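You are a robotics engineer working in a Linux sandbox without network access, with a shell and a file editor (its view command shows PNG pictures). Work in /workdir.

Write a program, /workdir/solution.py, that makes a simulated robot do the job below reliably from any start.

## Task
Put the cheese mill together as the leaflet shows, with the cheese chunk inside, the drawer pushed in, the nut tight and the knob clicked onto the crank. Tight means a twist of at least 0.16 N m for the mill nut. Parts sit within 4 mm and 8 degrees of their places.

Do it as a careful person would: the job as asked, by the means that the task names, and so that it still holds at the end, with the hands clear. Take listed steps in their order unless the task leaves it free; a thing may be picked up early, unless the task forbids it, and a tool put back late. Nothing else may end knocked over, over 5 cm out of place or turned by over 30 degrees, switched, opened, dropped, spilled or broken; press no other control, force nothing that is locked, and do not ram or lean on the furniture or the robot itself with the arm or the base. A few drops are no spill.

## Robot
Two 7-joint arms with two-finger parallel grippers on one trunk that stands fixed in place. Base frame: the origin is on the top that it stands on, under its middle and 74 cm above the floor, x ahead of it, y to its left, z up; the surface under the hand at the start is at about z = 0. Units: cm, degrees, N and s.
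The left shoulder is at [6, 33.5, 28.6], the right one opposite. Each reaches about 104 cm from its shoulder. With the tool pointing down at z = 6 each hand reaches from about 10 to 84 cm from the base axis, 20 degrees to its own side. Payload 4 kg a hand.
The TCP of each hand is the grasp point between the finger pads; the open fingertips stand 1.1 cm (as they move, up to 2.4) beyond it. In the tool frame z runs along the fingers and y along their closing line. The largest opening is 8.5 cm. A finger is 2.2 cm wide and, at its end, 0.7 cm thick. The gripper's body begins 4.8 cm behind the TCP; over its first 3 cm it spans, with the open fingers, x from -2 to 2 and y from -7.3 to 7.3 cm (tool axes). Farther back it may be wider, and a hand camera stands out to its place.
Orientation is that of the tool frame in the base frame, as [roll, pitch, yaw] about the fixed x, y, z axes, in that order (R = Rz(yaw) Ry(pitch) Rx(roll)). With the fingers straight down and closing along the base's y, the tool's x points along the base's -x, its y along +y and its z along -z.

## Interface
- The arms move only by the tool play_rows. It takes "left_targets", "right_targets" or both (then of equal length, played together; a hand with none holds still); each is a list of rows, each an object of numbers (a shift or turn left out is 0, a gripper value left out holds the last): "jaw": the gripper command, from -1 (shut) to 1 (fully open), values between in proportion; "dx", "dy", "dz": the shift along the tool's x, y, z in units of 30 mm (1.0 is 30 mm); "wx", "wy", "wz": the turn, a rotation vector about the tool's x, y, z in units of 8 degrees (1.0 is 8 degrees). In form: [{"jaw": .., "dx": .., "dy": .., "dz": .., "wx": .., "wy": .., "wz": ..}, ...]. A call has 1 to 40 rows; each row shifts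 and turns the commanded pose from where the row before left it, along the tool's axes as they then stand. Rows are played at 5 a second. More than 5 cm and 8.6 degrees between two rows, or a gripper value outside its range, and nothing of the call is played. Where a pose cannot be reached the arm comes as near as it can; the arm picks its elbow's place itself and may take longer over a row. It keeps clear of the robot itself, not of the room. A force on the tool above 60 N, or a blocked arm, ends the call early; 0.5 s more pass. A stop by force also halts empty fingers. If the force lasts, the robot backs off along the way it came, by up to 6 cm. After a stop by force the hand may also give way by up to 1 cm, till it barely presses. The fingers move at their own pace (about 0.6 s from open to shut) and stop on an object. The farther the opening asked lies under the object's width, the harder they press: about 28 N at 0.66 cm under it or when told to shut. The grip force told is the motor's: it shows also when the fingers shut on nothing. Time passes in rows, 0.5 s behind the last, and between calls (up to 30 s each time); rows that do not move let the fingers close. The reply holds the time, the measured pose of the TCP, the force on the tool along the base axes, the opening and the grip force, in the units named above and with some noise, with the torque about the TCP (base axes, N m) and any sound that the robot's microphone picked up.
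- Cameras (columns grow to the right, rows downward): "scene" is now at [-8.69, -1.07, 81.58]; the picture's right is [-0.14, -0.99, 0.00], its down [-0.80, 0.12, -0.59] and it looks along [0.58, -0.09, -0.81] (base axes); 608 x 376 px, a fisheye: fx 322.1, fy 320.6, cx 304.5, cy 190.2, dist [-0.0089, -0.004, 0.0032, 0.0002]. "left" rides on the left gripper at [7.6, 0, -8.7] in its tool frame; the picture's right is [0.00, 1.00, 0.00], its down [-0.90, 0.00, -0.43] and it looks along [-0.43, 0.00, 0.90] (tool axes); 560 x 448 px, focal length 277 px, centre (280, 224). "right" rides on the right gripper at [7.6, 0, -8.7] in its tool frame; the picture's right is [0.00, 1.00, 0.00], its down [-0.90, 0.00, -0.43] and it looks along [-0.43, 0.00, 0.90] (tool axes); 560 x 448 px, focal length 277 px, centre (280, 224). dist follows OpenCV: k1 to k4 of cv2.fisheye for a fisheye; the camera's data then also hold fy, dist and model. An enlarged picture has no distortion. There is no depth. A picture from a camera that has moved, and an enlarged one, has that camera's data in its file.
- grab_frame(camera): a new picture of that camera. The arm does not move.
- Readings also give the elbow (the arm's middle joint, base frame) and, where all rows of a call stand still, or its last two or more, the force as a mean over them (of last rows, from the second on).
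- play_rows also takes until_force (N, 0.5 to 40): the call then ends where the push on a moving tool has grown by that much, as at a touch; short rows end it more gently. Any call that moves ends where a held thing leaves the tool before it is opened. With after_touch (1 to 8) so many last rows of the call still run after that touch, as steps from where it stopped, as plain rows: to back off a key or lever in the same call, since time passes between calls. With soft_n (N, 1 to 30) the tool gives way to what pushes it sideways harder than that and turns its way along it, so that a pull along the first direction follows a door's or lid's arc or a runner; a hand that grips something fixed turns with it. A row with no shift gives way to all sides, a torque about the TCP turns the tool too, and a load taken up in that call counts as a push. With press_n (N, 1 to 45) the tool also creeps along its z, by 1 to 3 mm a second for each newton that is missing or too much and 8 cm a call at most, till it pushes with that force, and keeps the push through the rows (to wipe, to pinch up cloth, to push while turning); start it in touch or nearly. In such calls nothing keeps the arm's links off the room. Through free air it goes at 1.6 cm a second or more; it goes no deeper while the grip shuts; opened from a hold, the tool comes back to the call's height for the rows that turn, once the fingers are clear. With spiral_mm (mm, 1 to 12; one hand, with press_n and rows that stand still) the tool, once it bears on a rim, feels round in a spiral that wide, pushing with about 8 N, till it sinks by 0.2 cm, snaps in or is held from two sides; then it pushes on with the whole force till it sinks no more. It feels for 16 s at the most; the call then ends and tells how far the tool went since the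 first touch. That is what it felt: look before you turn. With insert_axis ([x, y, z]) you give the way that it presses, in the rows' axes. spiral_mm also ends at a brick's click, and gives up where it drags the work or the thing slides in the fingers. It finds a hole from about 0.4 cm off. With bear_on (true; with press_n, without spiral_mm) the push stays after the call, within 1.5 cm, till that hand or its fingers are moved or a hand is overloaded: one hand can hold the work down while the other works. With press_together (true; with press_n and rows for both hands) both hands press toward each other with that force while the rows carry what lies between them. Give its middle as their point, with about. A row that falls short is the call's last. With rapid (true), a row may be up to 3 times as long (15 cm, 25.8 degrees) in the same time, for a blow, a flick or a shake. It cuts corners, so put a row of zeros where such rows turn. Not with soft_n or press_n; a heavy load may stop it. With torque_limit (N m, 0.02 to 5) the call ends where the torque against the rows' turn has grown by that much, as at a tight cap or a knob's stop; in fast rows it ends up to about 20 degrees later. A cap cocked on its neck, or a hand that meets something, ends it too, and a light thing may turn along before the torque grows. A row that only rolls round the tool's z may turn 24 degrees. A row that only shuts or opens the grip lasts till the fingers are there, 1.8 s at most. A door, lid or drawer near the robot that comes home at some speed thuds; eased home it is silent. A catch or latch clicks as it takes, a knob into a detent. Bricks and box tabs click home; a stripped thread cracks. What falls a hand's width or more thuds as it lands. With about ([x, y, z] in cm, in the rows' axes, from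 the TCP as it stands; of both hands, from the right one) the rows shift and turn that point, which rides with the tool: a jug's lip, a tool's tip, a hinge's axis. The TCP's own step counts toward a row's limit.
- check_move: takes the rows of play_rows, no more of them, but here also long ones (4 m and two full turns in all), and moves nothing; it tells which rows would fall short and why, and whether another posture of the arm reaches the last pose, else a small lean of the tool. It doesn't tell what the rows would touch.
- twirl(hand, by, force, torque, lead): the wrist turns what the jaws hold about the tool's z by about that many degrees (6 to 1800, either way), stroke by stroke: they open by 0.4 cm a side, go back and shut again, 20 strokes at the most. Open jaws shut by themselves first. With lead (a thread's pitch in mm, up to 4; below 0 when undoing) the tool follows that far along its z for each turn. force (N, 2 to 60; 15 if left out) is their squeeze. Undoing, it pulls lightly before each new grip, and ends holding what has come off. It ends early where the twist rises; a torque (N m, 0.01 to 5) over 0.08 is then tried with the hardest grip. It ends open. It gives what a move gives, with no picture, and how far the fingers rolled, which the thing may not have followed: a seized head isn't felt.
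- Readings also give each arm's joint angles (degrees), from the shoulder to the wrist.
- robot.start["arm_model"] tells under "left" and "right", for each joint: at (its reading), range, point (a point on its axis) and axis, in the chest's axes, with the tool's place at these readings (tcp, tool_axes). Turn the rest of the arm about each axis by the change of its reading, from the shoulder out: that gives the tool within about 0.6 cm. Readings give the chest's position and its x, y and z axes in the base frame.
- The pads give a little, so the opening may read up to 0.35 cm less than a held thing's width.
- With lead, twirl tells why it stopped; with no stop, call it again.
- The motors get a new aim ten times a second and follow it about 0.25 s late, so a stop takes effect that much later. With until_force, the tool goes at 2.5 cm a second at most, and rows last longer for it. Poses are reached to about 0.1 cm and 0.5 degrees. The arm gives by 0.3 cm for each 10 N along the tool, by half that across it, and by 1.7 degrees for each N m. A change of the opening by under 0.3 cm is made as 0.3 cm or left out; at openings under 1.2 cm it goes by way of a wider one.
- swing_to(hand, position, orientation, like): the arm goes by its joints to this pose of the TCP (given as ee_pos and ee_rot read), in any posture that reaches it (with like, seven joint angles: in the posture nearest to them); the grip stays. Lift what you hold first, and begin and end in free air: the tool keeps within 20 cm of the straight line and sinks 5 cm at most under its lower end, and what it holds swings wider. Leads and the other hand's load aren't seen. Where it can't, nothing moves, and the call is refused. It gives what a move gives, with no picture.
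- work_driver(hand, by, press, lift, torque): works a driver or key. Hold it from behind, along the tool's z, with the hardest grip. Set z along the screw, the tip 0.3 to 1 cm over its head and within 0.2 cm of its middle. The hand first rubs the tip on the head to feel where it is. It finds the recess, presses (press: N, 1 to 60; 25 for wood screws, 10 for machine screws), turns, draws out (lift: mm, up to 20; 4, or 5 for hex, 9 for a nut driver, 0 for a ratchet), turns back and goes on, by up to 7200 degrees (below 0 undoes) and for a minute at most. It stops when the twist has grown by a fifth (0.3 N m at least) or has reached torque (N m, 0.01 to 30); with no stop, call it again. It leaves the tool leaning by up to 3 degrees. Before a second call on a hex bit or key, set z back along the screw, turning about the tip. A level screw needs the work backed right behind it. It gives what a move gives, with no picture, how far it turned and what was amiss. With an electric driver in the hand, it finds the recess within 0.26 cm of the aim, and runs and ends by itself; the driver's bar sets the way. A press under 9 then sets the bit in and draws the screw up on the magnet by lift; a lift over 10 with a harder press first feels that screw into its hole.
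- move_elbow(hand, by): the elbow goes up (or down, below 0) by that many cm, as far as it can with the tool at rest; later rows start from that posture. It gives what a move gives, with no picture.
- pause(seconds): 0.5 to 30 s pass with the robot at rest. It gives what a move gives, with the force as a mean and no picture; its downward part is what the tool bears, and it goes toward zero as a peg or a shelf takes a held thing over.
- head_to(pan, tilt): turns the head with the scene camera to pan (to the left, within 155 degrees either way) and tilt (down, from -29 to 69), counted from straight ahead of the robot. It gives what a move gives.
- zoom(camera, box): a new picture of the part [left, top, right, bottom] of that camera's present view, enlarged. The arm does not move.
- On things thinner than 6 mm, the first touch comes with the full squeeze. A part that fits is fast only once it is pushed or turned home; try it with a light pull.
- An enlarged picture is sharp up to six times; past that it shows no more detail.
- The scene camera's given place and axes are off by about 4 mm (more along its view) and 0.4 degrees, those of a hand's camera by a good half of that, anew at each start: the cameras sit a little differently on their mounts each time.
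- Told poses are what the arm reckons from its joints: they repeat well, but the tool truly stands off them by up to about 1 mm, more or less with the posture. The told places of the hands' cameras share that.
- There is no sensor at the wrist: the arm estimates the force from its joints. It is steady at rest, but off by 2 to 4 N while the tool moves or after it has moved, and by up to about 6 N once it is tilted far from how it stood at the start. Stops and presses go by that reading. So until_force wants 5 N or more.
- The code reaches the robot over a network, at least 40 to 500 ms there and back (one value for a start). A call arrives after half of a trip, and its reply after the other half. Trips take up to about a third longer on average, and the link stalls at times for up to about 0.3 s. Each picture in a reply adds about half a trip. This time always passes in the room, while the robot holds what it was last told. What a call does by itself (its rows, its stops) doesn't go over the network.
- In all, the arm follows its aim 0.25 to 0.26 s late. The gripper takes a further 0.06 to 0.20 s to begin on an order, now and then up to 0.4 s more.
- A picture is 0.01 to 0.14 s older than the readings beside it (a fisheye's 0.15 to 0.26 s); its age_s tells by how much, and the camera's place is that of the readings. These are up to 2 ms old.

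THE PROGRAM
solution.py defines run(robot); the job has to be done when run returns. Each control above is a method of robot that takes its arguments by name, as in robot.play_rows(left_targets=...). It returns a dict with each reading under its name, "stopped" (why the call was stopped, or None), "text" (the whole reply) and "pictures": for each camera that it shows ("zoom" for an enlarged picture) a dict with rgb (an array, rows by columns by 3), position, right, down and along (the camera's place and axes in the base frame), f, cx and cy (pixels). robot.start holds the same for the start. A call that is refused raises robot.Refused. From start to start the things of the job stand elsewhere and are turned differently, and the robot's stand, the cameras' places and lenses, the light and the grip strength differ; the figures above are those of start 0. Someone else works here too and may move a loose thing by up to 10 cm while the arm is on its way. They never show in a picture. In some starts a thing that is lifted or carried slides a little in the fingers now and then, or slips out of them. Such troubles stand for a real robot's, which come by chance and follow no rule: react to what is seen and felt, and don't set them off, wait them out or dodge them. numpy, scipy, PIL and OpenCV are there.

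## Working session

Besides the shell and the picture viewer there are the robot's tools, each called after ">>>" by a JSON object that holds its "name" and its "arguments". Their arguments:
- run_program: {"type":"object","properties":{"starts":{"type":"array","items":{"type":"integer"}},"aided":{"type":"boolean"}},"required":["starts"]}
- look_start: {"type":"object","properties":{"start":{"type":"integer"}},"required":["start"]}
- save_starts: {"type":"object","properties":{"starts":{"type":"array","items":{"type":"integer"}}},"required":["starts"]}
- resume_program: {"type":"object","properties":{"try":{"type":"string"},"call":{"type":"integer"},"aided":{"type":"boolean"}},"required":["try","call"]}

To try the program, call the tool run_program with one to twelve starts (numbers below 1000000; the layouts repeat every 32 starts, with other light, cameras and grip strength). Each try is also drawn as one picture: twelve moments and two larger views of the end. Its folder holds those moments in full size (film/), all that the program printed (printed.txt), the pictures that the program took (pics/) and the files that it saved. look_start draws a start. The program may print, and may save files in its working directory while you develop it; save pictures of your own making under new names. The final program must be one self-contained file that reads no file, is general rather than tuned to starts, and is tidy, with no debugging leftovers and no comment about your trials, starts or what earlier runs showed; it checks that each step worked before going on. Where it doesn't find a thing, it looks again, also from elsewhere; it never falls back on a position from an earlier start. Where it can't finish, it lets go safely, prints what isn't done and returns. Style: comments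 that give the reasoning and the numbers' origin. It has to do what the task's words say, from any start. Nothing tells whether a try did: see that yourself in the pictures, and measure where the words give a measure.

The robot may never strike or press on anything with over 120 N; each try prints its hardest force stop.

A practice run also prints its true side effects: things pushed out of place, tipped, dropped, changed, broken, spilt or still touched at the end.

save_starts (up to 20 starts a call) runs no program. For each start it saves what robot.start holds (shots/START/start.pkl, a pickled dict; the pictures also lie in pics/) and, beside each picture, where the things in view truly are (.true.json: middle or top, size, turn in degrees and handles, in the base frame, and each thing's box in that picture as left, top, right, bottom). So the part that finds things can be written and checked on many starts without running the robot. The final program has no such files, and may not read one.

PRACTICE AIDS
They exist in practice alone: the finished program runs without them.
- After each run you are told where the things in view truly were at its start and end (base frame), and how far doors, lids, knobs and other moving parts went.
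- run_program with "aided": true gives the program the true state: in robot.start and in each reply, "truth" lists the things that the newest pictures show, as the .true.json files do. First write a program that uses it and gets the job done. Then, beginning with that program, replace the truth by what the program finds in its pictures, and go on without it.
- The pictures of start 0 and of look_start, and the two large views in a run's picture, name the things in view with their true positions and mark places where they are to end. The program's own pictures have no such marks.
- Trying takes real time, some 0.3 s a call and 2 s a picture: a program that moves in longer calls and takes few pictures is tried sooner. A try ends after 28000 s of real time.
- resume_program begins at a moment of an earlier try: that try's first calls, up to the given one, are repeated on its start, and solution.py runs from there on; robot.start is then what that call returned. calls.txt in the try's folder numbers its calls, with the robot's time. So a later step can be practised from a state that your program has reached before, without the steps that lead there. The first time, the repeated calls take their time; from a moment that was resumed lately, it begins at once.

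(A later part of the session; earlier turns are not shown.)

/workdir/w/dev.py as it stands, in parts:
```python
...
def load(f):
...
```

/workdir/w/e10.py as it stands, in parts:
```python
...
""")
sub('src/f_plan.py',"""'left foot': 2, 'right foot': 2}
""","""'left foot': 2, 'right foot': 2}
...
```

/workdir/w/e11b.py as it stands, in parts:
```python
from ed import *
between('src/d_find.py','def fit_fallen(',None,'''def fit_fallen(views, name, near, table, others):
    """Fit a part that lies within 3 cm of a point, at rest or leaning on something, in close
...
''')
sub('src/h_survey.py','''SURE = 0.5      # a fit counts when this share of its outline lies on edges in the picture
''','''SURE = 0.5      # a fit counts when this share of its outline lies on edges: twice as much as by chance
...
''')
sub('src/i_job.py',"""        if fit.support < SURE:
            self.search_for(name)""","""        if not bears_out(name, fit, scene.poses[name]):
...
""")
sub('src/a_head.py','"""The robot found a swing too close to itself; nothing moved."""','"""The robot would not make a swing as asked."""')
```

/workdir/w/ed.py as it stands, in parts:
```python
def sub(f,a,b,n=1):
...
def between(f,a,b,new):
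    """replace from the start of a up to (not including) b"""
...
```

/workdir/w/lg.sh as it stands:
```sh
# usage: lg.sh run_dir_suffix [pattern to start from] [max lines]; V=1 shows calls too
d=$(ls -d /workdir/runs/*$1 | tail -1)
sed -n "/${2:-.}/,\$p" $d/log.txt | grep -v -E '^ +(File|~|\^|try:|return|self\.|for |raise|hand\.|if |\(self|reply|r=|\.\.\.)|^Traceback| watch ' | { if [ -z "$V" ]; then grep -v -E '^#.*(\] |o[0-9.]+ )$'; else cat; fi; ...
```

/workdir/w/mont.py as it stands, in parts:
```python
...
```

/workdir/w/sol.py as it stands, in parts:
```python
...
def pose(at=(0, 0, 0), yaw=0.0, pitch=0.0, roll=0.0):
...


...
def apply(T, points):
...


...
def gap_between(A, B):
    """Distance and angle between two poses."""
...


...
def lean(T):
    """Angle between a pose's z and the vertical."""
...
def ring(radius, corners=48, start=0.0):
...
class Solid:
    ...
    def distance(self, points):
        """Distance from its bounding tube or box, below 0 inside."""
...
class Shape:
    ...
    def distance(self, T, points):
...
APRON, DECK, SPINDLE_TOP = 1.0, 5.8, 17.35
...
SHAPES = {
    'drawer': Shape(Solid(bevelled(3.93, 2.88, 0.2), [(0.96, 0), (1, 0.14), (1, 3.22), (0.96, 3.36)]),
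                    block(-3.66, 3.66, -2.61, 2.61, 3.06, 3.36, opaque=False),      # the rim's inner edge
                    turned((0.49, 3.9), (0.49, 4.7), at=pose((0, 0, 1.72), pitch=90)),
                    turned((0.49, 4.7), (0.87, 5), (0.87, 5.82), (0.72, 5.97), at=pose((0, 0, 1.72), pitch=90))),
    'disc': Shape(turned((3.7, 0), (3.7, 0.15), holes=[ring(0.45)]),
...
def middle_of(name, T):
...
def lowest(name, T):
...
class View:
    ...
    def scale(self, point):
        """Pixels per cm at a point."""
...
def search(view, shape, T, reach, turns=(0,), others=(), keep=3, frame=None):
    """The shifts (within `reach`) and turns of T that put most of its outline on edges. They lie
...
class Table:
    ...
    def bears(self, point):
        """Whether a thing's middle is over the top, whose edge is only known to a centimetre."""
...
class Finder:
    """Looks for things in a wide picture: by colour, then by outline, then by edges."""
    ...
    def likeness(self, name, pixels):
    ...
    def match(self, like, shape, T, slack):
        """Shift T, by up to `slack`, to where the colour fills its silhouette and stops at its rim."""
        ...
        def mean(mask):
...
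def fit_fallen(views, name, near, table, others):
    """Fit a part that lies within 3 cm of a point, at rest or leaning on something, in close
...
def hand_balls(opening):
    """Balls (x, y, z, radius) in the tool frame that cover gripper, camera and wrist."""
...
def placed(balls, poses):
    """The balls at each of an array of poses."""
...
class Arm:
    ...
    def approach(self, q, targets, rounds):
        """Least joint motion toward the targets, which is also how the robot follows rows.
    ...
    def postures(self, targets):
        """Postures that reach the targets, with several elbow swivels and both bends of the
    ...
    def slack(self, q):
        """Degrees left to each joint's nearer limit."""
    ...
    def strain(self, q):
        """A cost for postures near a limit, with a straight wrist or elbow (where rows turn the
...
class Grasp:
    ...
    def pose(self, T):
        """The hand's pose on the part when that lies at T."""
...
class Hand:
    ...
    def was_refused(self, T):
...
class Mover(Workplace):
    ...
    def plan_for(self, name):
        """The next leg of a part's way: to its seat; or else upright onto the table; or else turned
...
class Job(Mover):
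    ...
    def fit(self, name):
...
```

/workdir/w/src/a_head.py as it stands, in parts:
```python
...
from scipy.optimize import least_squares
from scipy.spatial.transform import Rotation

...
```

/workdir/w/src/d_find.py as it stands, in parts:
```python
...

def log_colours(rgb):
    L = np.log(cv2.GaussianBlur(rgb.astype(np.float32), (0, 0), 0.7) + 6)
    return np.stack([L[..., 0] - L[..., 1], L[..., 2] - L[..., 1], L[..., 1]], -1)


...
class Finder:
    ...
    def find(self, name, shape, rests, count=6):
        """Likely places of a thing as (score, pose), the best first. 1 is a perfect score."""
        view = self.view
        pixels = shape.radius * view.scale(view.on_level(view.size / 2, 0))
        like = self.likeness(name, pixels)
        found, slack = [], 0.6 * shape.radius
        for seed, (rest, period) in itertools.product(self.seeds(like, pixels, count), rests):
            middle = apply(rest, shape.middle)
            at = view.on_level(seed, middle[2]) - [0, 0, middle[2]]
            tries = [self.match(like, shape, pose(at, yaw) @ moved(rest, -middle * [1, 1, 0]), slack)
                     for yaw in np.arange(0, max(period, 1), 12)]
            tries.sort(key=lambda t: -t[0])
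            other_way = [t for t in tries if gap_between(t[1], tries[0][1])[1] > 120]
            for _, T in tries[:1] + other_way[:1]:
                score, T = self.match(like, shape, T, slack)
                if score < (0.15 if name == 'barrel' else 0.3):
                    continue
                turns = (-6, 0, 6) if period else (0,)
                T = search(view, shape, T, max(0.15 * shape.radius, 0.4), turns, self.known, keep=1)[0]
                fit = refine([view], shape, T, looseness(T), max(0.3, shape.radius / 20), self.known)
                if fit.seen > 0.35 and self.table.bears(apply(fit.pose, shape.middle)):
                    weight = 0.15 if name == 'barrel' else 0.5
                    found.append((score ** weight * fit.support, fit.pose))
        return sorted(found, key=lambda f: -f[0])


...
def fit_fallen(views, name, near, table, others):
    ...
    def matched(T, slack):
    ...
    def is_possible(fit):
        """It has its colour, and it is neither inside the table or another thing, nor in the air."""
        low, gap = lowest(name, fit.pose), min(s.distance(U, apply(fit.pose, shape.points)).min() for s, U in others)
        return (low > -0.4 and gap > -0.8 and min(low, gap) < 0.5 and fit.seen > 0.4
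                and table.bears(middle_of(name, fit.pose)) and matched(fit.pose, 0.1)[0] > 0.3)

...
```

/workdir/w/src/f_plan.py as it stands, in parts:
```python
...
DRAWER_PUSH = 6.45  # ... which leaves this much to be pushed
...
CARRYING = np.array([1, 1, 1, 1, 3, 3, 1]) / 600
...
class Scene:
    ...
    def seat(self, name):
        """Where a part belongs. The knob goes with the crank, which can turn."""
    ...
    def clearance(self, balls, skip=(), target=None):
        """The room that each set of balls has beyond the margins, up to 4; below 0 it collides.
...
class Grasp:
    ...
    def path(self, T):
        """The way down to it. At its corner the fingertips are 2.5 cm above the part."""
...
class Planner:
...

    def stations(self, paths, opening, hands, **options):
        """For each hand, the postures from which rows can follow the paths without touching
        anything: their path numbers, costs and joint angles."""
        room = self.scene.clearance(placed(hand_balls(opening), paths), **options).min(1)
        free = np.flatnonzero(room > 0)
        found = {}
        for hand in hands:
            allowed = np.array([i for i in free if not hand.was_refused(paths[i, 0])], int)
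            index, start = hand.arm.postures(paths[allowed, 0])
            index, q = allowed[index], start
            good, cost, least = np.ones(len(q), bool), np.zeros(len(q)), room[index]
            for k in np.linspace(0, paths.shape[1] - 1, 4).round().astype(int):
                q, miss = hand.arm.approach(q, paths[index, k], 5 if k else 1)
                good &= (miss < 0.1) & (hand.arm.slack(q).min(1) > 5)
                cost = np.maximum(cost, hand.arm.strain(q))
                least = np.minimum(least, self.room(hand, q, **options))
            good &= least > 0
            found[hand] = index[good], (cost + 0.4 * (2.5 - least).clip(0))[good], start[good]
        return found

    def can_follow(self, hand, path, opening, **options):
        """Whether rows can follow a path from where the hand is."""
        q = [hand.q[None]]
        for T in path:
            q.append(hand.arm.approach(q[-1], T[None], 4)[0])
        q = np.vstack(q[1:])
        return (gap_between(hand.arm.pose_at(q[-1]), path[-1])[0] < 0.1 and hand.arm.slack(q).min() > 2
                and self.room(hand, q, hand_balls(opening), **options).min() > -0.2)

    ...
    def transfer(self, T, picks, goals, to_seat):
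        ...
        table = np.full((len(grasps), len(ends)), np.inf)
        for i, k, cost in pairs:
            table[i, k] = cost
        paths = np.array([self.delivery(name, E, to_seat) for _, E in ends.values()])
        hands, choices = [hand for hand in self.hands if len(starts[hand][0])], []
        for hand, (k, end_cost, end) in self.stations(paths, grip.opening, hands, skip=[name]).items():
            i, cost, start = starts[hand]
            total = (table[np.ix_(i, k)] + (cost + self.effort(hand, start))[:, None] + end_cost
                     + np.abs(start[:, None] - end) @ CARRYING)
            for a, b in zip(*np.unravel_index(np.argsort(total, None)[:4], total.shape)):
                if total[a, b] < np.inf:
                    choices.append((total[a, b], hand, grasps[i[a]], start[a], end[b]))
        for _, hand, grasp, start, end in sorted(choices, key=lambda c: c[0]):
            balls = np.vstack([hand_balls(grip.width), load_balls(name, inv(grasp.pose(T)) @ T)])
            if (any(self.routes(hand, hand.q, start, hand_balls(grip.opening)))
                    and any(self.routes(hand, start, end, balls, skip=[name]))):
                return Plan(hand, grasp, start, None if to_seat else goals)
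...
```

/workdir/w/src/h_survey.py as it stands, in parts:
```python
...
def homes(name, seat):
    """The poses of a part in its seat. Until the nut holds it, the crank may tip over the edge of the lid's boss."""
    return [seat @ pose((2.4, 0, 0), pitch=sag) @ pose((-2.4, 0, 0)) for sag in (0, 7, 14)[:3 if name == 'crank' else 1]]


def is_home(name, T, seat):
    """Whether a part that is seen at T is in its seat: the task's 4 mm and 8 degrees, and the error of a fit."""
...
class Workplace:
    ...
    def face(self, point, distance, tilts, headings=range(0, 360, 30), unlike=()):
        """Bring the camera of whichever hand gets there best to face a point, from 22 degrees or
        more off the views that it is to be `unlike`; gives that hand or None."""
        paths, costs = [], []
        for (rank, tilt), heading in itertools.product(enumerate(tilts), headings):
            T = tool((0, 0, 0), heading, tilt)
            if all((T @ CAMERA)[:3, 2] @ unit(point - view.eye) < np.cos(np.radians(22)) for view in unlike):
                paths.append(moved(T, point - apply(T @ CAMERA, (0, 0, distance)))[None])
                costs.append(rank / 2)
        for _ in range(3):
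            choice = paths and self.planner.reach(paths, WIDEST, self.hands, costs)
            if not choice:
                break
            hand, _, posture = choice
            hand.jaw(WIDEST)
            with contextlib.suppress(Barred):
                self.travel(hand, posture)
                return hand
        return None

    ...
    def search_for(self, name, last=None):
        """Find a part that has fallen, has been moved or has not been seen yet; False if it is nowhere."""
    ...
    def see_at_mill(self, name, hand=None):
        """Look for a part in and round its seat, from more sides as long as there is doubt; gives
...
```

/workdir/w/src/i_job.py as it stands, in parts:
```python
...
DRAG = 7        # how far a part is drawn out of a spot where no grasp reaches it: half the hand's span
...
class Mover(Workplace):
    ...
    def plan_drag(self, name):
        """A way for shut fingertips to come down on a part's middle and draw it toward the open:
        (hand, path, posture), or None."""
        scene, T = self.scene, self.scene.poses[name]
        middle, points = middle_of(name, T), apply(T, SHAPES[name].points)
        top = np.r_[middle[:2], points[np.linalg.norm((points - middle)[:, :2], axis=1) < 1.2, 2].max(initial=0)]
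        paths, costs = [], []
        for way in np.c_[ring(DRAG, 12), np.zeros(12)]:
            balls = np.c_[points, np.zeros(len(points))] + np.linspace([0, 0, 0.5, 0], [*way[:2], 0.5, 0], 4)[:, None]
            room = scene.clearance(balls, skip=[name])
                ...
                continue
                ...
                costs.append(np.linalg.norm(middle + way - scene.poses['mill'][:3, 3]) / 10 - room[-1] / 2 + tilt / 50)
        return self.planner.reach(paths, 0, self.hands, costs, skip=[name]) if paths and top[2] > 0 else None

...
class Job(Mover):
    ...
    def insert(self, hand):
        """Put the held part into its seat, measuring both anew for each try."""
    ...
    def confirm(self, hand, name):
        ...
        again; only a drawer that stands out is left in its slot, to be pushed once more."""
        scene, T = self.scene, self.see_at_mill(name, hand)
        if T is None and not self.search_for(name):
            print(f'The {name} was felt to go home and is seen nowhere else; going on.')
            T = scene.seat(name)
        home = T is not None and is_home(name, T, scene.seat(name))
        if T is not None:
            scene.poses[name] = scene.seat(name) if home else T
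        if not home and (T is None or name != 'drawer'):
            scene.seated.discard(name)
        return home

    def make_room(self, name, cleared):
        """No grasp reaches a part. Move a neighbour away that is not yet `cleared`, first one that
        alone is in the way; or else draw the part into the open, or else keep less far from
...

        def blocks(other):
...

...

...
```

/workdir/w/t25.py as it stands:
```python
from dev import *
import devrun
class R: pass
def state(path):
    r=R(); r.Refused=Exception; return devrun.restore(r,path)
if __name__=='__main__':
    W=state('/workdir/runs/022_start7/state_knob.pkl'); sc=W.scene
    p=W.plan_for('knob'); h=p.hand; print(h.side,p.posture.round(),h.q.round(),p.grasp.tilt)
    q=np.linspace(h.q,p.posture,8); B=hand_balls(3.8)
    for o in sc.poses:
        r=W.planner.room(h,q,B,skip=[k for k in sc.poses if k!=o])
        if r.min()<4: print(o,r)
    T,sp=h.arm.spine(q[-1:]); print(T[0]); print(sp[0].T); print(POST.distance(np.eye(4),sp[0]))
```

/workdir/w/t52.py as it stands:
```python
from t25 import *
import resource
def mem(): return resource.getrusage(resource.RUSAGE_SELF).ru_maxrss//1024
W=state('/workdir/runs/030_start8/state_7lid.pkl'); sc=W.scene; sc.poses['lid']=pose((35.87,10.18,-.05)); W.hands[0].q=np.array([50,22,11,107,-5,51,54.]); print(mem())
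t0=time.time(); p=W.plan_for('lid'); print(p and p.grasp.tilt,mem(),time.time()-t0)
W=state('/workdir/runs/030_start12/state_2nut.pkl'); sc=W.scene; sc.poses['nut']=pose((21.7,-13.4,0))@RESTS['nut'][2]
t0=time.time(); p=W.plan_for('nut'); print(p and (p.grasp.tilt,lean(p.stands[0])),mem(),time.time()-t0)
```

```bash
cd /workdir && rm -rf w/src_ctx9 && cp -r w/src w/src_ctx9 && cat w/all10.sh w/t10.py && cat w/src/e_arm.py | sed -n 1,100p
```

```text
cd /workdir/w; export OMP_NUM_THREADS=1; (python3 t10.py 0 1 2 3 4 5 6 7 8 9 > /tmp/a.txt 2>&1 &  python3 t10.py 10 11 12 13 14 15 16 17 18 19 > /tmp/b.txt 2>&1; wait); cat /tmp/a.txt /tmp/b.txt
from t7 import *
class Fake:
    def __init__(s,st): s.start=st
for s in map(int,sys.argv[1:]):
    st,_=world(s); P,table,tr=pickle.load(open(f'/tmp/scene{s}.pkl','rb'))
    W=Job(Fake(st)); sc=W.scene; sc.poses.update(P); sc.table=table; sc.shapes['wall']=table.wall_behind(P['leaflet'])[0]
    for n in ORDER:
        if n in tr and n in ('cheese','knob'): sc.poses[n]=tr[n]
    for h in W.hands: h.q=PARKED
    sc.margins['leaflet']=1
    if 'leaflet' in tr: sc.poses['leaflet']=tr['leaflet']
    line=f'{s}:'; t0=time.time()
    def show(p): return 'NONE' if not p else f'{p.hand.side[0]}{p.grasp.tilt}'+'s'*(p.grasp.slant>0)+['','b','c','d'][[g is p.grasp.grip for g in GRIPS[p.grasp.name]].index(True)]+('*' if p.stands else '')
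    for o in sc.loose():
        if o!='drawer' and LANE.distance(P['mill'],apply(sc.poses[o],SHAPES[o].points)).min()<0:
            p=W.plan_aside(o); line+=f' ({o} {show(p)})'
            if p: sc.poses[o]=p.stands[0]
    for n in ORDER:
        p=W.plan_for(n); line+=f' {n[:3]}:'+show(p)
        sc.poses[n]=sc.seat(n); sc.seated.add(n)
    print(line,round(time.time()-t0,1),flush=True)
# ---------------------------------------------------------------------- the arm's geometry

WIDEST = 8.5
# Folded up and back, an arm is above 65 cm, out of the head's view and of the other arm's way.
# Its elbow is turned a little inward, as a wall may stand right beside the shoulder.
PARKED = np.array([-4, -25, -11, 75, 0, 75, 0.0])


def tip_at(opening):
    """How far the fingertips stand beyond the TCP; they swing forward as they shut."""
    return np.interp(opening, [0, 1.6, 4.2, 7.4, WIDEST], [2.4, 2.35, 2.1, 1.4, 1.05])


def hand_balls(opening):
    """Balls (x, y, z, radius) in the tool frame that cover gripper, camera and wrist."""
    y, z = opening / 2, tip_at(opening)
    pad = [(x, y + 0.4, z - 0.42, 0.42) for x in (-0.72, 0, 0.72)]
    pad += [(x, y + 0.7, z - back, 0.7) for x in (-0.45, 0.45) for back in (1.2, 2.2, 3.2)]
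    links = [ball for x in (-1.1, 1.1) for ball in ((x, y + 0.9, z - 4.4, 0.9), (x, y / 2 + 1.1, z - 6.5, 1))]
    links += [(0, y + 2, z - 5, 1.5), (0, y / 2 + 3.6, z - 7.3, 1.5), (0, 5.5, -8, 1.7)]
    half = np.array(pad + links + [(0, 1.8, -6.9, 2), (0, 2.3, -9, 2.4), (5.2, 2.3, -15, 2.9)])
    body = [(0, 0, -6.7, 2), (0, 0, -11.5, 4.2), (0, 0, -15.5, 4.9), (0, 0, -20, 5.2), (0, 0, -25, 5.4),
            (0, 0, -31, 6.3)]
    fittings = [(7.8, 0, -9.9, 2.1), (5.2, 0, -11.3, 1.1), (-4.2, 0, -9.4, 2), (-4.2, 0, -11, 2)]
    return np.vstack([half, half * [1, -1, 1, 1], body, fittings])


def load_balls(name, in_hand):
    """Balls in the tool frame along the edges of a held part."""
    points = SHAPES[name].points
    points = apply(in_hand, points[::1 + len(points) // 50])
    return np.c_[points, np.full(len(points), 0.3)]


def placed(balls, poses):
    """The balls at each of an array of poses."""
    centres = balls[:, :3] @ np.swapaxes(poses[..., :3, :3], -1, -2) + poses[..., None, :3, 3]
    return np.concatenate([centres, np.broadcast_to(balls[:, 3:], centres[..., :1].shape)], -1)


def finger_shape(opening):
    """What the gripper hides from its own camera, in the tool frame."""
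    y, z = opening / 2, tip_at(opening)
    finger = [block(-1.18, 1.18, y - 0.08, y + 1.4, z - 3.8, z + 0.08), block(-2, 2, y, y + 3.2, -8, z - 3.6)]
    other = [block(*np.c_[s.low, s.high].ravel(), at=pose(yaw=180)) for s in finger]
    return Shape(*finger, *other, block(-1.9, 1.9, -5, 5, -9, -4.8))


def rod(a, b, radius):
    """A cylinder from a to b as a shape with its pose."""
    length, along = np.linalg.norm(b - a), unit(b - a)
    return (Shape(turned((radius, -0.7 * radius), (radius, length + 0.7 * radius))),
            pose(a, bearing(along), np.degrees(np.arccos(along[2]))))


class Arm:
    """Kinematics from the robot's own arm model, for many postures at once."""

    def __init__(self, model, chest):
        self.zero, self.range = np.array(model['at']), np.array(model['range'])
        self.points = apply(chest, model['point'])
        self.axes = unit(np.array(model['axis'])) @ chest[:3, :3].T
        self.skews = np.array([np.cross(np.eye(3), a) for a in self.axes])
        self.tool = np.eye(4)
        self.tool[:3] = np.c_[np.transpose(model['tool_axes']), model['tcp']]
        self.tool = chest @ self.tool

    def forward(self, q):
        """Tool poses, and each joint's point and axis."""
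        R, t = np.tile(np.eye(3), (len(q), 1, 1)), np.zeros((len(q), 3))
        points, axes = [], []
        for angle, point, axis, K in zip(np.radians(q - self.zero).T, self.points, self.axes, self.skews):
            points.append(R @ point + t)
            axes.append(R @ axis)
            angle = angle[:, None, None]
            R = R @ (np.eye(3) + np.sin(angle) * K + (1 - np.cos(angle)) * (K @ K))
            t = points[-1] - R @ point
        T = np.tile(np.eye(4), (len(q), 1, 1))
        T[:, :3, :3], T[:, :3, 3] = R, t
        return T @ self.tool, np.stack(points, 1), np.stack(axes, 1)

    def pose_at(self, q):
        return self.forward(q[None])[0][0]

    def approach(self, q, targets, rounds):
        """Least joint motion toward the targets, which is also how the robot follows rows.
        Gives the postures and their misses; a radian counts as 30 cm, the hand's length."""
        for _ in range(rounds):
            T, points, axes = self.forward(q)
            sine = np.cross(T[:, :3, :3], targets[:, :3, :3], axis=1).sum(2) / 2
            cosine = ((T[:, :3, :3] * targets[:, :3, :3]).sum((1, 2)) - 1) / 2
            turn = unit(sine) * np.arctan2(np.linalg.norm(sine, axis=1), cosine)[:, None]
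            miss = np.c_[targets[:, :3, 3] - T[:, :3, 3], 30 * turn][..., None]
            J = np.concatenate([np.cross(axes, T[:, None, :3, 3] - points), 30 * axes], 2)
            step = np.degrees(J @ np.linalg.solve(np.swapaxes(J, 1, 2) @ J + np.eye(6), miss))[..., 0]
            q = q + step * np.minimum(1, 35 / np.abs(step).max(1, keepdims=True).clip(1e-9))
        return q, np.linalg.norm(miss, axis=(1, 2))

    def postures(self, targets):
        """Postures that reach the targets, with several elbow swivels and both bends of the
```

```bash
cd /workdir && cat > /tmp/e.py <<'E'
import sys; sys.path.insert(0,'/workdir/w')
from ed import *
between('src/f_plan.py',"    def stations(self, paths","    def can_follow(",'''    def stations(self, paths, opening, hands, **options):
        """For each hand, the postures from which rows can follow the paths without touching
        anything: their path numbers, costs and joint angles."""
        room, found = np.zeros(len(paths)), {hand: [] for hand in hands}
        # There may be thousands of paths; batches keep the arrays small.
        for batch in np.array_split(np.arange(len(paths)), 1 + len(paths) // 150):
            room[batch] = self.scene.clearance(placed(hand_balls(opening), paths[batch]), **options).min(1)
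            for hand in hands:
                allowed = np.array([i for i in batch if room[i] > 0 and not hand.was_refused(paths[i, 0])], int)
                index, start = hand.arm.postures(paths[allowed, 0])
                index, q = allowed[index], start
                good, cost, least = np.ones(len(q), bool), np.zeros(len(q)), room[index]
                for k in np.linspace(0, paths.shape[1] - 1, 4).round().astype(int):
                    q, miss = hand.arm.approach(q, paths[index, k], 5 if k else 1)
                    good &= (miss < 0.1) & (hand.arm.slack(q).min(1) > 5)
                    cost = np.maximum(cost, hand.arm.strain(q))
                    least = np.minimum(least, self.room(hand, q, **options))
                good &= least > 0
                found[hand].append((index[good], (cost + 0.4 * (2.5 - least).clip(0))[good], start[good]))
        return {hand: [np.concatenate(column) for column in zip(*batches)] for hand, batches in found.items()}

''')
sub('src/h_survey.py',"for sag in (0, 7, 14)[:3 if name == 'crank' else 1]]","for sag in sags]")
sub('src/h_survey.py',"""may tip over the edge of the lid's boss.\"\"\"
""","""may tip over the edge of the lid's boss.\"\"\"
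    sags = (0, 7, 14, 21) if name == 'crank' else (0,)
""")
between('src/i_job.py',"        scene, T = self.scene, self.see_at_mill(name, hand)","    def make_room(",'''        scene, T = self.scene, self.see_at_mill(name, hand)
        if T is None and self.search_for(name):
            T = scene.poses[name]
        elif T is None:
            print(f'The {name} was felt to go home and is seen nowhere else; going on.')
            T = scene.seat(name)
        home = is_home(name, T, scene.seat(name))
        scene.poses[name] = scene.seat(name) if home else T
        if not home and (name != 'drawer' or gap_between(T, scene.seat(name))[0] > DRAWER_PUSH + 1):
            scene.seated.discard(name)
        return home

''')
sub('src/i_job.py',"if paths and top[2] > 0 else None","if paths else None")
sub('src/i_job.py',"""        paths, costs = [], []
        for way in np.c_[ring(DRAG""","""        if top[2] == 0 or lowest(name, T) > APRON + 0.5:
            return None
        paths, costs = [], []
        for way in np.c_[ring(DRAG""")
E
python3 /tmp/e.py && sh w/build.sh && cd w && cat >> t10.py <<'E'
import resource; print('maxrss',resource.getrusage(resource.RUSAGE_SELF).ru_maxrss//1024)
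E
sh all10.sh | cut -c1-170; python3 t52.py | tail
```

```text
0: (disc r0*) dra:r0 dis:r45 che:r10 bar:r35 pla:l20 lid:l35 cra:l0 nut:r0 kno:l0* 20.5
1: dra:r20 dis:r45 che:r10 bar:r35 pla:l10 lid:r35 cra:l0 nut:l0 kno:l60* 10.4
2: dra:l20 dis:l45 che:l10 bar:l35 pla:r35 lid:r35 cra:l0 nut:r0 kno:r60* 10.0
3: (crank l0*) dra:l0 dis:r45 che:l-20 bar:l35 pla:l20 lid:l20 cra:l10 nut:l0 kno:l20* 16.5
4: (knob l-10*) dra:l0 dis:r45 che:r10 bar:l35 pla:l20 lid:l35 cra:l10 nut:l0 kno:l45* 10.4
5: (knob l20*) dra:l35 dis:r45 che:l10 bar:l35 pla:l35 lid:l35 cra:l10 nut:l0 kno:r60* 14.4
6: (lid l0*) dra:r20 dis:r45 che:r10 bar:r35 pla:l20 lid:l35 cra:l0 nut:r0 kno:r60* 12.4
7: dra:r0 dis:r45 che:r10 bar:r35 pla:l10 lid:l35 cra:l0 nut:l0 kno:l10* 18.8
8: (disc l10*) dra:l20 dis:l45 che:r20 bar:l35 pla:l10 lid:r20 cra:r0 nut:l0 kno:r-45* 10.5
9: (disc l0*) dra:l20 dis:l45 che:l35 bar:l45 pla:l20 lid:r20 cra:r0 nut:r0 kno:l-35* 9.9
maxrss 502
10: dra:l0 dis:r60 che:r20* bar:l35 pla:r35 lid:l35 cra:l0 nut:r-10* kno:l-45* 17.3
11: (nut l0*) dra:r35* dis:l45 che:r10 bar:l45 pla:r35 lid:r20 cra:r0 nut:l0 kno:l60* 11.9
12: dra:l-35* dis:r45 che:l20 bar:r35 pla:l20 lid:l20 cra:l0 nut:l0 kno:l45* 12.3
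13: dra:l0 dis:r45 che:r0* bar:l35 pla:l20 lid:l20 cra:l0 nut:r0 kno:r60* 12.9
14: (cheese r0*) (lid l0*) dra:r0 dis:l45 che:r10 bar:r35 pla:l35 lid:l35 cra:l0 nut:l0 kno:r60* 11.7
15: (knob l20b*) dra:r0c* dis:r45 che:r20 bar:r35 pla:l20 lid:l20 cra:l0 nut:l0 kno:l45* 12.4
16: (lid l0*) dra:l0 dis:r45 che:r20 bar:l35 pla:r35 lid:r20 cra:r0 nut:r0 kno:r45* 11.3
17: dra:r0c* dis:r45 che:r45 bar:r35 pla:l35 lid:l35 cra:l-45s* nut:l10* kno:r-20s* 29.0
18: (plate l0*) dra:l20 dis:l45s che:l10* bar:l35 pla:r35 lid:r20 cra:r0 nut:l0 kno:r60* 12.4
19: dra:r20 dis:r45 che:r45s bar:l35 pla:r20 lid:l35 cra:l0 nut:r0 kno:l-45* 9.5
maxrss 588
101
35 273 2.081186056137085
(-45, np.float64(89.99999999999999)) 273 13.237678527832031
```

```bash
cd /workdir && W=140 sh w/lg.sh 030_start19 '== 14barrel' 3000 | grep -E 'ident|search|False' | head -40; cat w/t51.py; ls runs/030_start19 | grep ident | tail -5; ls runs/030_start19/pics | tail -3; cat w/vw.py
```

```text
> search_for barrel 
> identify barrel 
   ident24 barrel None true [33.50 -13.60 3.50]
< False
> identify barrel 
   ident25 barrel None true [33.50 -13.60 3.50]
< False
> identify barrel 
   ident26 barrel None true [33.50 -13.60 3.50]
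< False
< False
> search_for barrel 
> identify barrel 
   ident27 barrel None true [33.50 -13.60 3.50]
< False
> identify barrel 
   ident28 barrel None true [33.50 -13.60 3.50]
< False
> identify barrel 
   ident29 barrel None true [33.50 -13.60 3.50]
< False
< False
> search_for barrel
> identify barrel 
   ident30 barrel None true [33.50 -13.60 3.50]
< False
> identify barrel 
   ident31 barrel None true [33.50 -13.60 3.50]
< False
> identify barrel 
   ident32 barrel None true [33.50 -13.60 3.50]
< False
< False
"""replay identNN.pkl: t51.py run:NN ..."""
from dev import *
import sol as S,re
fs=[]
for a in sys.argv[1:]:
    run,ks=a.split(':')
    for k in ks.split(','):
        views,name,near,table,others,tr=pickle.load(open(f'/workdir/runs/{run}/ident{int(k):02d}.pkl','rb'))
        t0=time.time(); f=fit_fallen(views,name,near,table,others)
        c=''
        if f:
            F=[Finder(v,table,others) for v in views]; sh=SHAPES[name]
            c=np.mean([x.match(np.maximum(x.likeness(name,sh.radius*x.view.scale(near)),.7*x.free*(1-x.green)),sh,f.pose,.1)[0] for x in F]).round(2)
        print(run[4:],k,name,f and f'sup {f.support:.2f} lean {lean(f.pose):.0f} col {c} {middle_of(name,f.pose).round(1)}',flush=True)
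ident30.pkl
ident31.jpg
ident31.pkl
ident32.jpg
ident32.pkl
994_right.png
999_left.json
999_left.png
"""rebuild the hand views of an earlier run"""
from t25 import *
import glob,os,re
def pic_files(run):
    calls=[l.split() for l in open(f'/workdir/runs/{run}/calls.txt')]
    nums=[int(c[0]) for c in calls if c[3] in('zoom','grab_frame')]
    files=sorted(f[:-5] for f in glob.glob(f'/workdir/runs/{run}/pics/*.json') if not os.path.basename(f).startswith('000') and not f.endswith('true.json'))
    assert len(nums)==len(files),(len(nums),len(files))
    return dict(zip(nums,files))
def view_at(W,run,call):
    f=pic_files(run)[call]; p=load(f); last=None
    for l in open(f'/workdir/runs/{run}/log.txt'):
        m=re.match(r'#(\d+) t\d+ (\w) .*? \[(.*?)\] \[(.*?)\] F.*? o([0-9.]+)',l)
        if m and int(m[1])<call: last=m
    h=W.hands[last[2]=='r']; r=np.array(last[4].split(),float); P=pose(np.array(last[3].split(),float),r[2],r[1],r[0])
    return View(p,P@h.mount@inv(P),[(finger_shape(float(last[5])),P)])
def calls_after(run,pattern,start,n=2):
    """numbers of the n zoom calls after the first log line matching pattern after the line matching start"""
    L=open(f'/workdir/runs/{run}/log.txt').read().split('\n'); i=next(k for k,l in enumerate(L) if re.match(start,l)); i=next(k for k in range(i,len(L)) if re.match(pattern,L[k]))
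    c=int(next(re.match(r'#(\d+)',l) for l in L[i:] if l.startswith('#'))[1])
    return [k for k,f in pic_files(run).items() if k>c and 'zoom' in f][:n]
CASES=[('027_start2','4plate'),('027_start18','3plate'),('027_start14','11lid'),('027_start2','6crank'),('027_start6','3disc'),('027_start6','7crank')]
def case(run,tag):
    W=state(f'/workdir/runs/{run}/state_{tag}.pkl')
    return W,re.sub(r'\d','',tag),[view_at(W,run,c) for c in calls_after(run,'> identify','== '+tag)]
if __name__=='__main__':
    fs=[]
    for run,tag in CASES:
        W,n,vs=case(run,tag)
        for k,v in enumerate(vs): fs.append(f'/tmp/{run[4:]}_{tag}_{k}.png'); Image.fromarray(v.rgb).save(fs[-1])
    os.system('python3 mont.py /tmp/m.png 4 0.7 '+' '.join(fs))
```

```bash
cd /workdir/w && cat > t53.py <<'E'
from t25 import *
import tracemalloc, sol as S
tracemalloc.start(); PK={}
def wrap(cls,n):
    fn=getattr(cls,n)
    def g(*a,**k):
        cur,pk0=tracemalloc.get_traced_memory(); tracemalloc.reset_peak(); r=fn(*a,**k); pk=tracemalloc.get_traced_memory()[1]
        PK[n]=max(PK.get(n,0),(pk-cur)>>20); return r
    setattr(cls,n,g)
for n in ('picks','transfer'): wrap(S.Planner,n)
W=state('/workdir/runs/030_start8/state_7lid.pkl'); sc=W.scene; sc.poses['lid']=pose((35.87,10.18,-.05)); W.hands[0].q=np.array([50,22,11,107,-5,51,54.])
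p=W.plan_for('lid'); print(PK)
sc.poses['lid']=pose((35.87,10.18,0))@RESTS['lid'][1]; p=W.plan_for('lid'); print(PK)
E
python3 t53.py | tail -3; sed -n 100,138p src/e_arm.py; python3 mont.py /tmp/m.png 3 0.5 ../runs/030_start19/ident2[4-9].jpg ../runs/030_start19/ident3[0-2].jpg
```

```text
{'picks': 57, 'transfer': 168}
{'picks': 57, 'transfer': 172}
        """Postures that reach the targets, with several elbow swivels and both bends of the
        wrist. Gives each one's target number and joint angles."""
        out = targets[:, :3, 3] - 31 * targets[:, :3, 2] - self.points[1]
        near = np.flatnonzero(np.linalg.norm(out, axis=1) < 73)     # upper arm 42, forearm 31.5
        index, swivel = np.repeat(near, 5), np.tile([-70, -35, 0, 35, 70], len(near))
        q = np.tile([0, 30, 0, 85, 0, 60, 0.0], (len(index), 1))
        q[:, 0] = bearing(out[index].T) * self.axes[0, 2] + swivel / 2
        q[:, 2] = swivel
        q, _ = self.approach(q, targets[index], 16)
        index, q = np.tile(index, 2), np.vstack([q, q * [1, 1, 1, 1, 1, -1, 1] + [0, 0, 0, 0, 180, 0, 180]])
        q, miss = self.approach(q, targets[index], 4)
        q = wrap(q)
        good = (miss < 0.1) & (self.slack(q).min(1) > 0) & (q[:, 1] > -60)
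        return index[good], q[good]

    def slack(self, q):
        """Degrees left to each joint's nearer limit."""
        return np.minimum(q - self.range[:, 0], self.range[:, 1] - q)

    def strain(self, q):
        """A cost for postures near a limit, with a straight wrist or elbow (where rows turn the
        joints fast), or far swivelled."""
        tight = np.c_[self.slack(q) / 25, np.abs(q[:, 5]) / 25, q[:, 3] / 35]
        return ((1 - tight).clip(0) ** 2).sum(1) * 2 + np.abs(q[:, [2, 4, 6]]) @ [0.003, 0.003, 0.001]

    def spine(self, q):
        """Tool poses, and points along hand (4), forearm (5) and upper arm (6) from the TCP back."""
        T, points, _ = self.forward(q)
        ends = [T[:, :3, 3] - 4 * T[:, :3, 2], points[:, 5], points[:, 3], points[:, 1]]
        parts = [np.linspace(a, b, n, endpoint=False, axis=1) for a, b, n in zip(ends, ends[1:], (4, 5, 6))]
        return T, np.concatenate(parts, 1)

    def links(self, q):
        """The arm above its foot as shapes with poses."""
        T, points, _ = self.forward(q[None])
        ends = [*points[0, [1, 3, 5]], T[0, :3, 3] - 4 * T[0, :3, 2]]
        return [rod(a, b, radius) for a, b, radius in zip(ends, ends[1:], (5.2, 5.2, 8))]
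```

View /tmp/m.png

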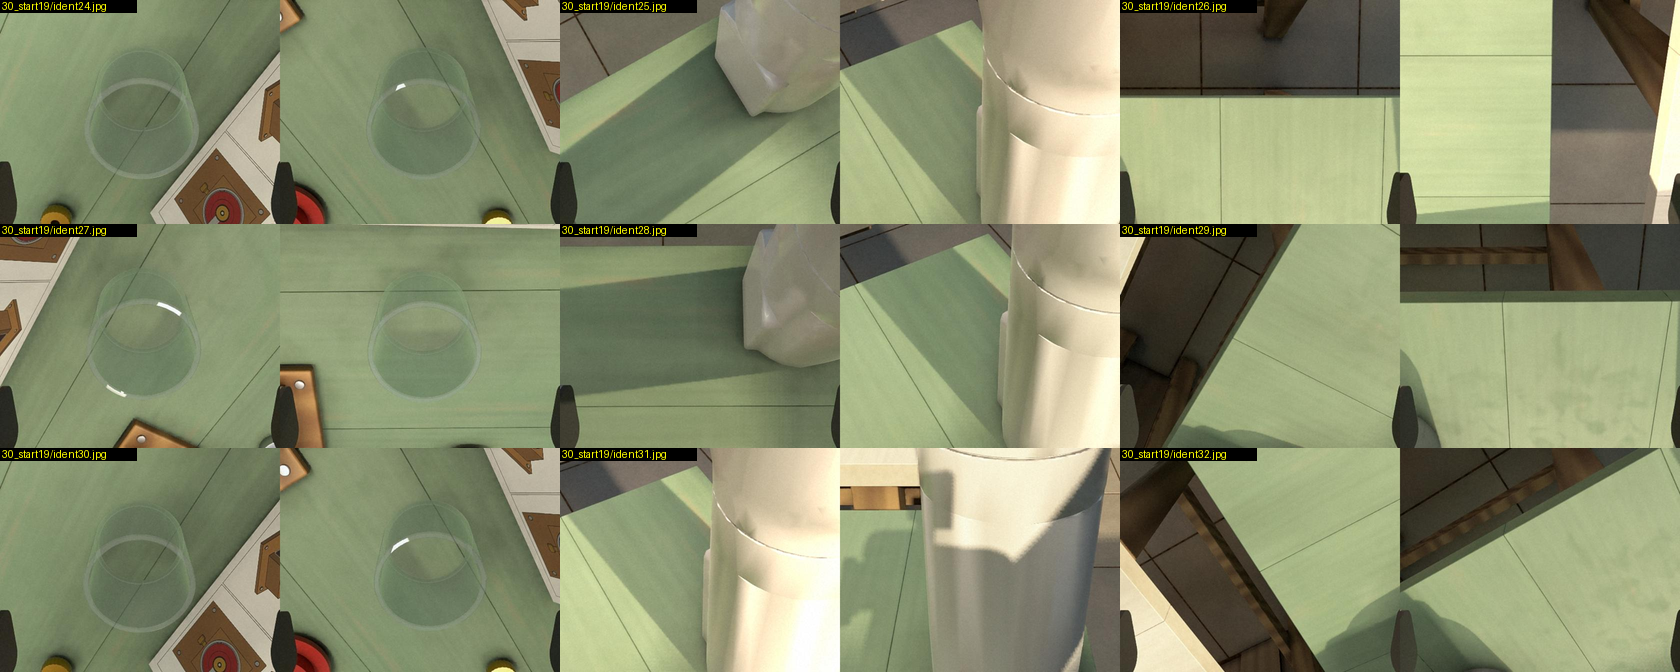

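```bash
cd /workdir/w && cat > t54.py <<'E'
from dev import *
import sol as S,glob,re
for f in sorted(glob.glob('/workdir/runs/0[23]*/ident*.pkl')):
    if not re.search('029|030|031',f): continue
    try: views,name,near,table,others,tr=pickle.load(open(f,'rb'))
    except Exception as e: continue
    if name!='barrel': continue
    sh=SHAPES[name]; F=[Finder(v,table,others) for v in views]
    real=tr is not None and np.linalg.norm((middle_of(name,tr)-near)[:2])<3.5
    got=[]
    ol=S.likeliest
    def lk(fits): fits=list(fits); return ol(fits)
    import builtins
    S.filter=lambda fn,fits:(got.extend(fits),fits)[1]
    b=S.fit_fallen(views,name,near,table,others); del S.filter
    c=np.mean([x.match(np.maximum(x.likeness(name,sh.radius*x.view.scale(near)),.7*x.free*(1-x.green)),sh,b.pose,.1)[0] for x in F]).round(2)
    low=lowest(name,b.pose); gap=min(s.distance(U, apply(b.pose, sh.points)).min() for s, U in others)
    print(f[14:-4],'REAL' if real else 'no  ',f'sup {b.support:.2f} lean {lean(b.pose):.0f} col {c} low {low:.1f} gap {gap:.1f} seen {b.seen:.2f} bears {table.bears(middle_of(name,b.pose))}',flush=True)
E
OMP_NUM_THREADS=1 timeout 570 python3 t54.py 2>&1 | tail -70
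```

```text
029_start1/ident36 no   sup 0.47 lean 90 col 0.87 low -0.2 gap 5.0 seen 1.00 bears True
029_start1/ident37 no   sup 0.18 lean 49 col 0.04 low 2.2 gap -0.4 seen 1.00 bears True
029_start1/ident38 no   sup 0.25 lean 76 col 0.38 low -2.1 gap 21.9 seen 1.00 bears False
029_start1/ident39 no   sup 0.49 lean 90 col 0.89 low -0.2 gap 5.1 seen 1.00 bears True
029_start1/ident40 no   sup 0.26 lean 76 col 0.38 low -2.3 gap 21.9 seen 1.00 bears False
029_start1/ident41 no   sup 0.48 lean 90 col 0.89 low -0.1 gap 5.1 seen 1.00 bears True
029_start1/ident42 no   sup 0.25 lean 76 col 0.38 low -2.2 gap 21.9 seen 1.00 bears False
029_start13/ident47 REAL sup 0.80 lean 0 col 0.46 low -0.2 gap 0.4 seen 1.00 bears True
029_start13/ident48 REAL sup 0.84 lean 0 col 0.53 low -0.2 gap 4.1 seen 1.00 bears True
029_start13/ident49 REAL sup 0.53 lean 82 col 0.9 low -0.2 gap -0.1 seen 1.00 bears True
029_start16/ident31 REAL sup 0.80 lean 1 col 0.47 low -0.2 gap 7.7 seen 1.00 bears True
029_start16/ident32 REAL sup 0.78 lean 1 col 0.41 low -0.2 gap 3.4 seen 1.00 bears True
029_start16/ident33 REAL sup 0.51 lean 90 col 0.92 low -0.2 gap 5.4 seen 1.00 bears True
029_start16/ident34 REAL sup 0.51 lean 90 col 0.92 low -0.2 gap 5.4 seen 1.00 bears True
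029_start16/ident35 REAL sup 0.49 lean 90 col 0.92 low -0.2 gap 5.4 seen 1.00 bears True
029_start16/ident36 REAL sup 0.44 lean 89 col 0.93 low -0.3 gap 5.3 seen 1.00 bears True
029_start16/ident37 REAL sup 0.48 lean 91 col 0.92 low -0.1 gap 5.3 seen 1.00 bears True
029_start16/ident38 REAL sup 0.50 lean 90 col 0.93 low -0.2 gap 5.4 seen 1.00 bears True
029_start16/ident39 REAL sup 0.52 lean 90 col 0.92 low -0.2 gap 5.4 seen 1.00 bears True
029_start16/ident40 REAL sup 0.52 lean 90 col 0.92 low -0.2 gap 5.4 seen 1.00 bears True
029_start16/ident41 REAL sup 0.51 lean 90 col 0.92 low -0.2 gap 5.4 seen 1.00 bears True
029_start9/ident12 REAL sup 0.70 lean 0 col 0.41 low -0.1 gap 5.1 seen 1.00 bears True
029_start9/ident13 REAL sup 0.65 lean 1 col 0.38 low -0.1 gap 2.9 seen 1.00 bears True
029_start9/ident14 REAL sup 0.75 lean 0 col 0.32 low -0.1 gap 0.7 seen 1.00 bears True
030_start12/ident31 REAL sup 0.75 lean 0 col 0.41 low -0.1 gap 5.5 seen 1.00 bears True
030_start12/ident32 REAL sup 0.78 lean 0 col 0.49 low -0.2 gap 8.9 seen 1.00 bears True
030_start12/ident33 REAL sup 0.80 lean 0 col 0.47 low -0.1 gap 11.0 seen 1.00 bears True
030_start19/ident15 REAL sup 0.70 lean 1 col 0.2 low -0.2 gap 6.6 seen 1.00 bears True
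030_start19/ident16 no   sup 0.23 lean 39 col 0.43 low 1.7 gap 1.4 seen 0.38 bears True
030_start19/ident17 no   sup 0.20 lean 56 col 0.26 low 5.5 gap -1.8 seen 0.54 bears True
030_start19/ident18 no   sup 0.70 lean 1 col 0.17 low -0.1 gap 6.7 seen 0.97 bears True
030_start19/ident19 REAL sup 0.72 lean 1 col 0.19 low -0.3 gap 6.7 seen 1.00 bears True
030_start19/ident20 no   sup 0.10 lean 70 col 0.35 low -10.9 gap 15.0 seen 1.00 bears False
030_start19/ident21 no   sup 0.14 lean 90 col -0.06 low -0.0 gap -3.0 seen 0.49 bears True
030_start19/ident22 no   sup 0.18 lean 57 col 0.28 low 4.9 gap -2.8 seen 0.57 bears True
030_start19/ident23 REAL sup 0.75 lean 1 col 0.39 low -0.2 gap 6.6 seen 1.00 bears True
030_start19/ident24 REAL sup 0.75 lean 1 col 0.31 low -0.2 gap 4.3 seen 1.00 bears True
030_start19/ident25 no   sup 0.08 lean 59 col 0.05 low 1.3 gap -0.9 seen 0.66 bears True
030_start19/ident26 no   sup 0.30 lean 88 col 0.38 low -0.0 gap 14.0 seen 0.91 bears False
030_start19/ident27 REAL sup 0.69 lean 1 col 0.19 low -0.3 gap 4.4 seen 1.00 bears True
030_start19/ident28 no   sup 0.27 lean 88 col 0.19 low -0.0 gap -0.7 seen 0.78 bears True
030_start19/ident29 no   sup 0.11 lean 55 col 0.22 low -3.9 gap 11.7 seen 0.94 bears False
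030_start19/ident30 REAL sup 0.76 lean 1 col 0.33 low -0.2 gap 4.3 seen 1.00 bears True
030_start19/ident31 no   sup 0.39 lean 73 col 0.06 low -0.8 gap -1.7 seen 0.46 bears True
030_start19/ident32 no   sup 0.19 lean 56 col 0.26 low 0.3 gap 9.9 seen 0.94 bears False
030_start4/ident20 REAL sup 0.77 lean 0 col 0.61 low -0.1 gap 2.0 seen 1.00 bears True
030_start4/ident21 REAL sup 0.74 lean 0 col 0.54 low -0.1 gap 5.0 seen 1.00 bears True
030_start4/ident22 no   sup 0.06 lean 0 col 0.13 low -0.0 gap -1.9 seen 0.57 bears True
030_start4/ident23 no   sup 0.35 lean 98 col 0.32 low 2.2 gap -1.7 seen 0.62 bears True
030_start4/ident24 no   sup 0.13 lean 90 col 0.25 low -0.0 gap -2.8 seen 0.62 bears True
030_start4/ident25 no   sup 0.10 lean 74 col 0.41 low -1.4 gap -1.8 seen 0.68 bears True
030_start4/ident26 no   sup 0.15 lean 91 col 0.22 low -0.1 gap 0.0 seen 0.78 bears False
030_start4/ident27 no   sup 0.23 lean 90 col -0.05 low -0.0 gap 21.8 seen 1.00 bears True
030_start4/ident28 no   sup 0.02 lean 90 col 0.34 low 0.0 gap -2.1 seen 0.57 bears True
030_start4/ident29 no   sup 0.32 lean 83 col 0.22 low 6.8 gap -1.6 seen 0.64 bears True
030_start4/ident30 no   sup 0.03 lean 90 col 0.16 low 0.0 gap -1.2 seen 0.59 bears True
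030_start4/ident31 no   sup 0.23 lean 77 col 0.01 low -6.8 gap 16.1 seen 1.00 bears True
030_start4/ident32 no   sup 0.26 lean 90 col 0.06 low 6.5 gap 21.9 seen 0.85 bears True
030_start4/ident33 no   sup 0.30 lean 97 col 0.11 low 1.7 gap -1.8 seen 0.82 bears True
031_start13/ident02 REAL sup 0.79 lean 0 col 0.55 low -0.1 gap 4.1 seen 1.00 bears True
```

```bash
cd /workdir && sed -n 1,40p w/src/a_head.py && cat > /tmp/e.py <<'E'
import sys; sys.path.insert(0,'/workdir/w')
from ed import *
sub('src/f_plan.py',"+ np.abs(start[:, None] - end) @ CARRYING)","+ cdist(start * CARRYING, end * CARRYING, 'cityblock'))")
sub('src/a_head.py',"from scipy.spatial.transform","from scipy.spatial.distance import cdist\nfrom scipy.spatial.transform")
sub('src/d_find.py',"if score < (0.15 if name == 'barrel' else 0.3):","if score < least_colour(name):")
sub('src/d_find.py',"matched(fit.pose, 0.1)[0] > 0.3)","matched(fit.pose, 0.1)[0] > least_colour(name))")
sub('src/d_find.py',"def log_colours(rgb):",'''def least_colour(name):
    """How well a thing's colour has to fill its silhouette; upright, the glass hardly tints the table."""
    return 0.12 if name == 'barrel' else 0.3


def log_colours(rgb):''')
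E
python3 /tmp/e.py && sh w/build.sh && cd w && python3 t53.py | tail -3; python3 t51.py 030_start19:15,24,27,30,31 | tail
```

```text
"""Put the cheese mill together in the leaflet's order.

The head camera finds the parts, a planner chooses a hand and a grasp that keep the arm off
everything else, and the hand's camera measures the held part and its seat in the same view,
so that the camera's mounting error cancels. Every step is checked by touch and by sight.

Units: cm, degrees, N. A pose is a 4 x 4 matrix. Sizes were measured on enlarged pictures.
"""
import contextlib
import itertools
from dataclasses import dataclass

import cv2
import numpy as np
from scipy.optimize import least_squares
from scipy.spatial.transform import Rotation


class Trouble(Exception):
    """A step did not work; the text says what was seen or felt."""


class Lost(Trouble):
    """A part is no longer where the fingers had it."""


class Barred(Trouble):
    """The robot would not make a swing as asked."""


# ------------------------------------------------------------------------------------ poses

def pose(at=(0, 0, 0), yaw=0.0, pitch=0.0, roll=0.0):
    T = np.eye(4)
    T[:3, :3] = Rotation.from_euler('xyz', [roll, pitch, yaw], degrees=True).as_matrix()
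    T[:3, 3] = at
    return T


def tool(at, heading, tilt=0.0):
{'picks': 57, 'transfer': 31}
{'picks': 57, 'transfer': 32}
start19 15 barrel sup 0.70 lean 1 col 0.2 [ 31.8 -11.4   3.4]
start19 24 barrel sup 0.75 lean 1 col 0.31 [ 33.5 -13.7   3.4]
start19 27 barrel sup 0.69 lean 1 col 0.19 [ 33.5 -13.6   3.3]
start19 30 barrel sup 0.76 lean 1 col 0.33 [ 33.5 -13.7   3.4]
start19 31 barrel None
```

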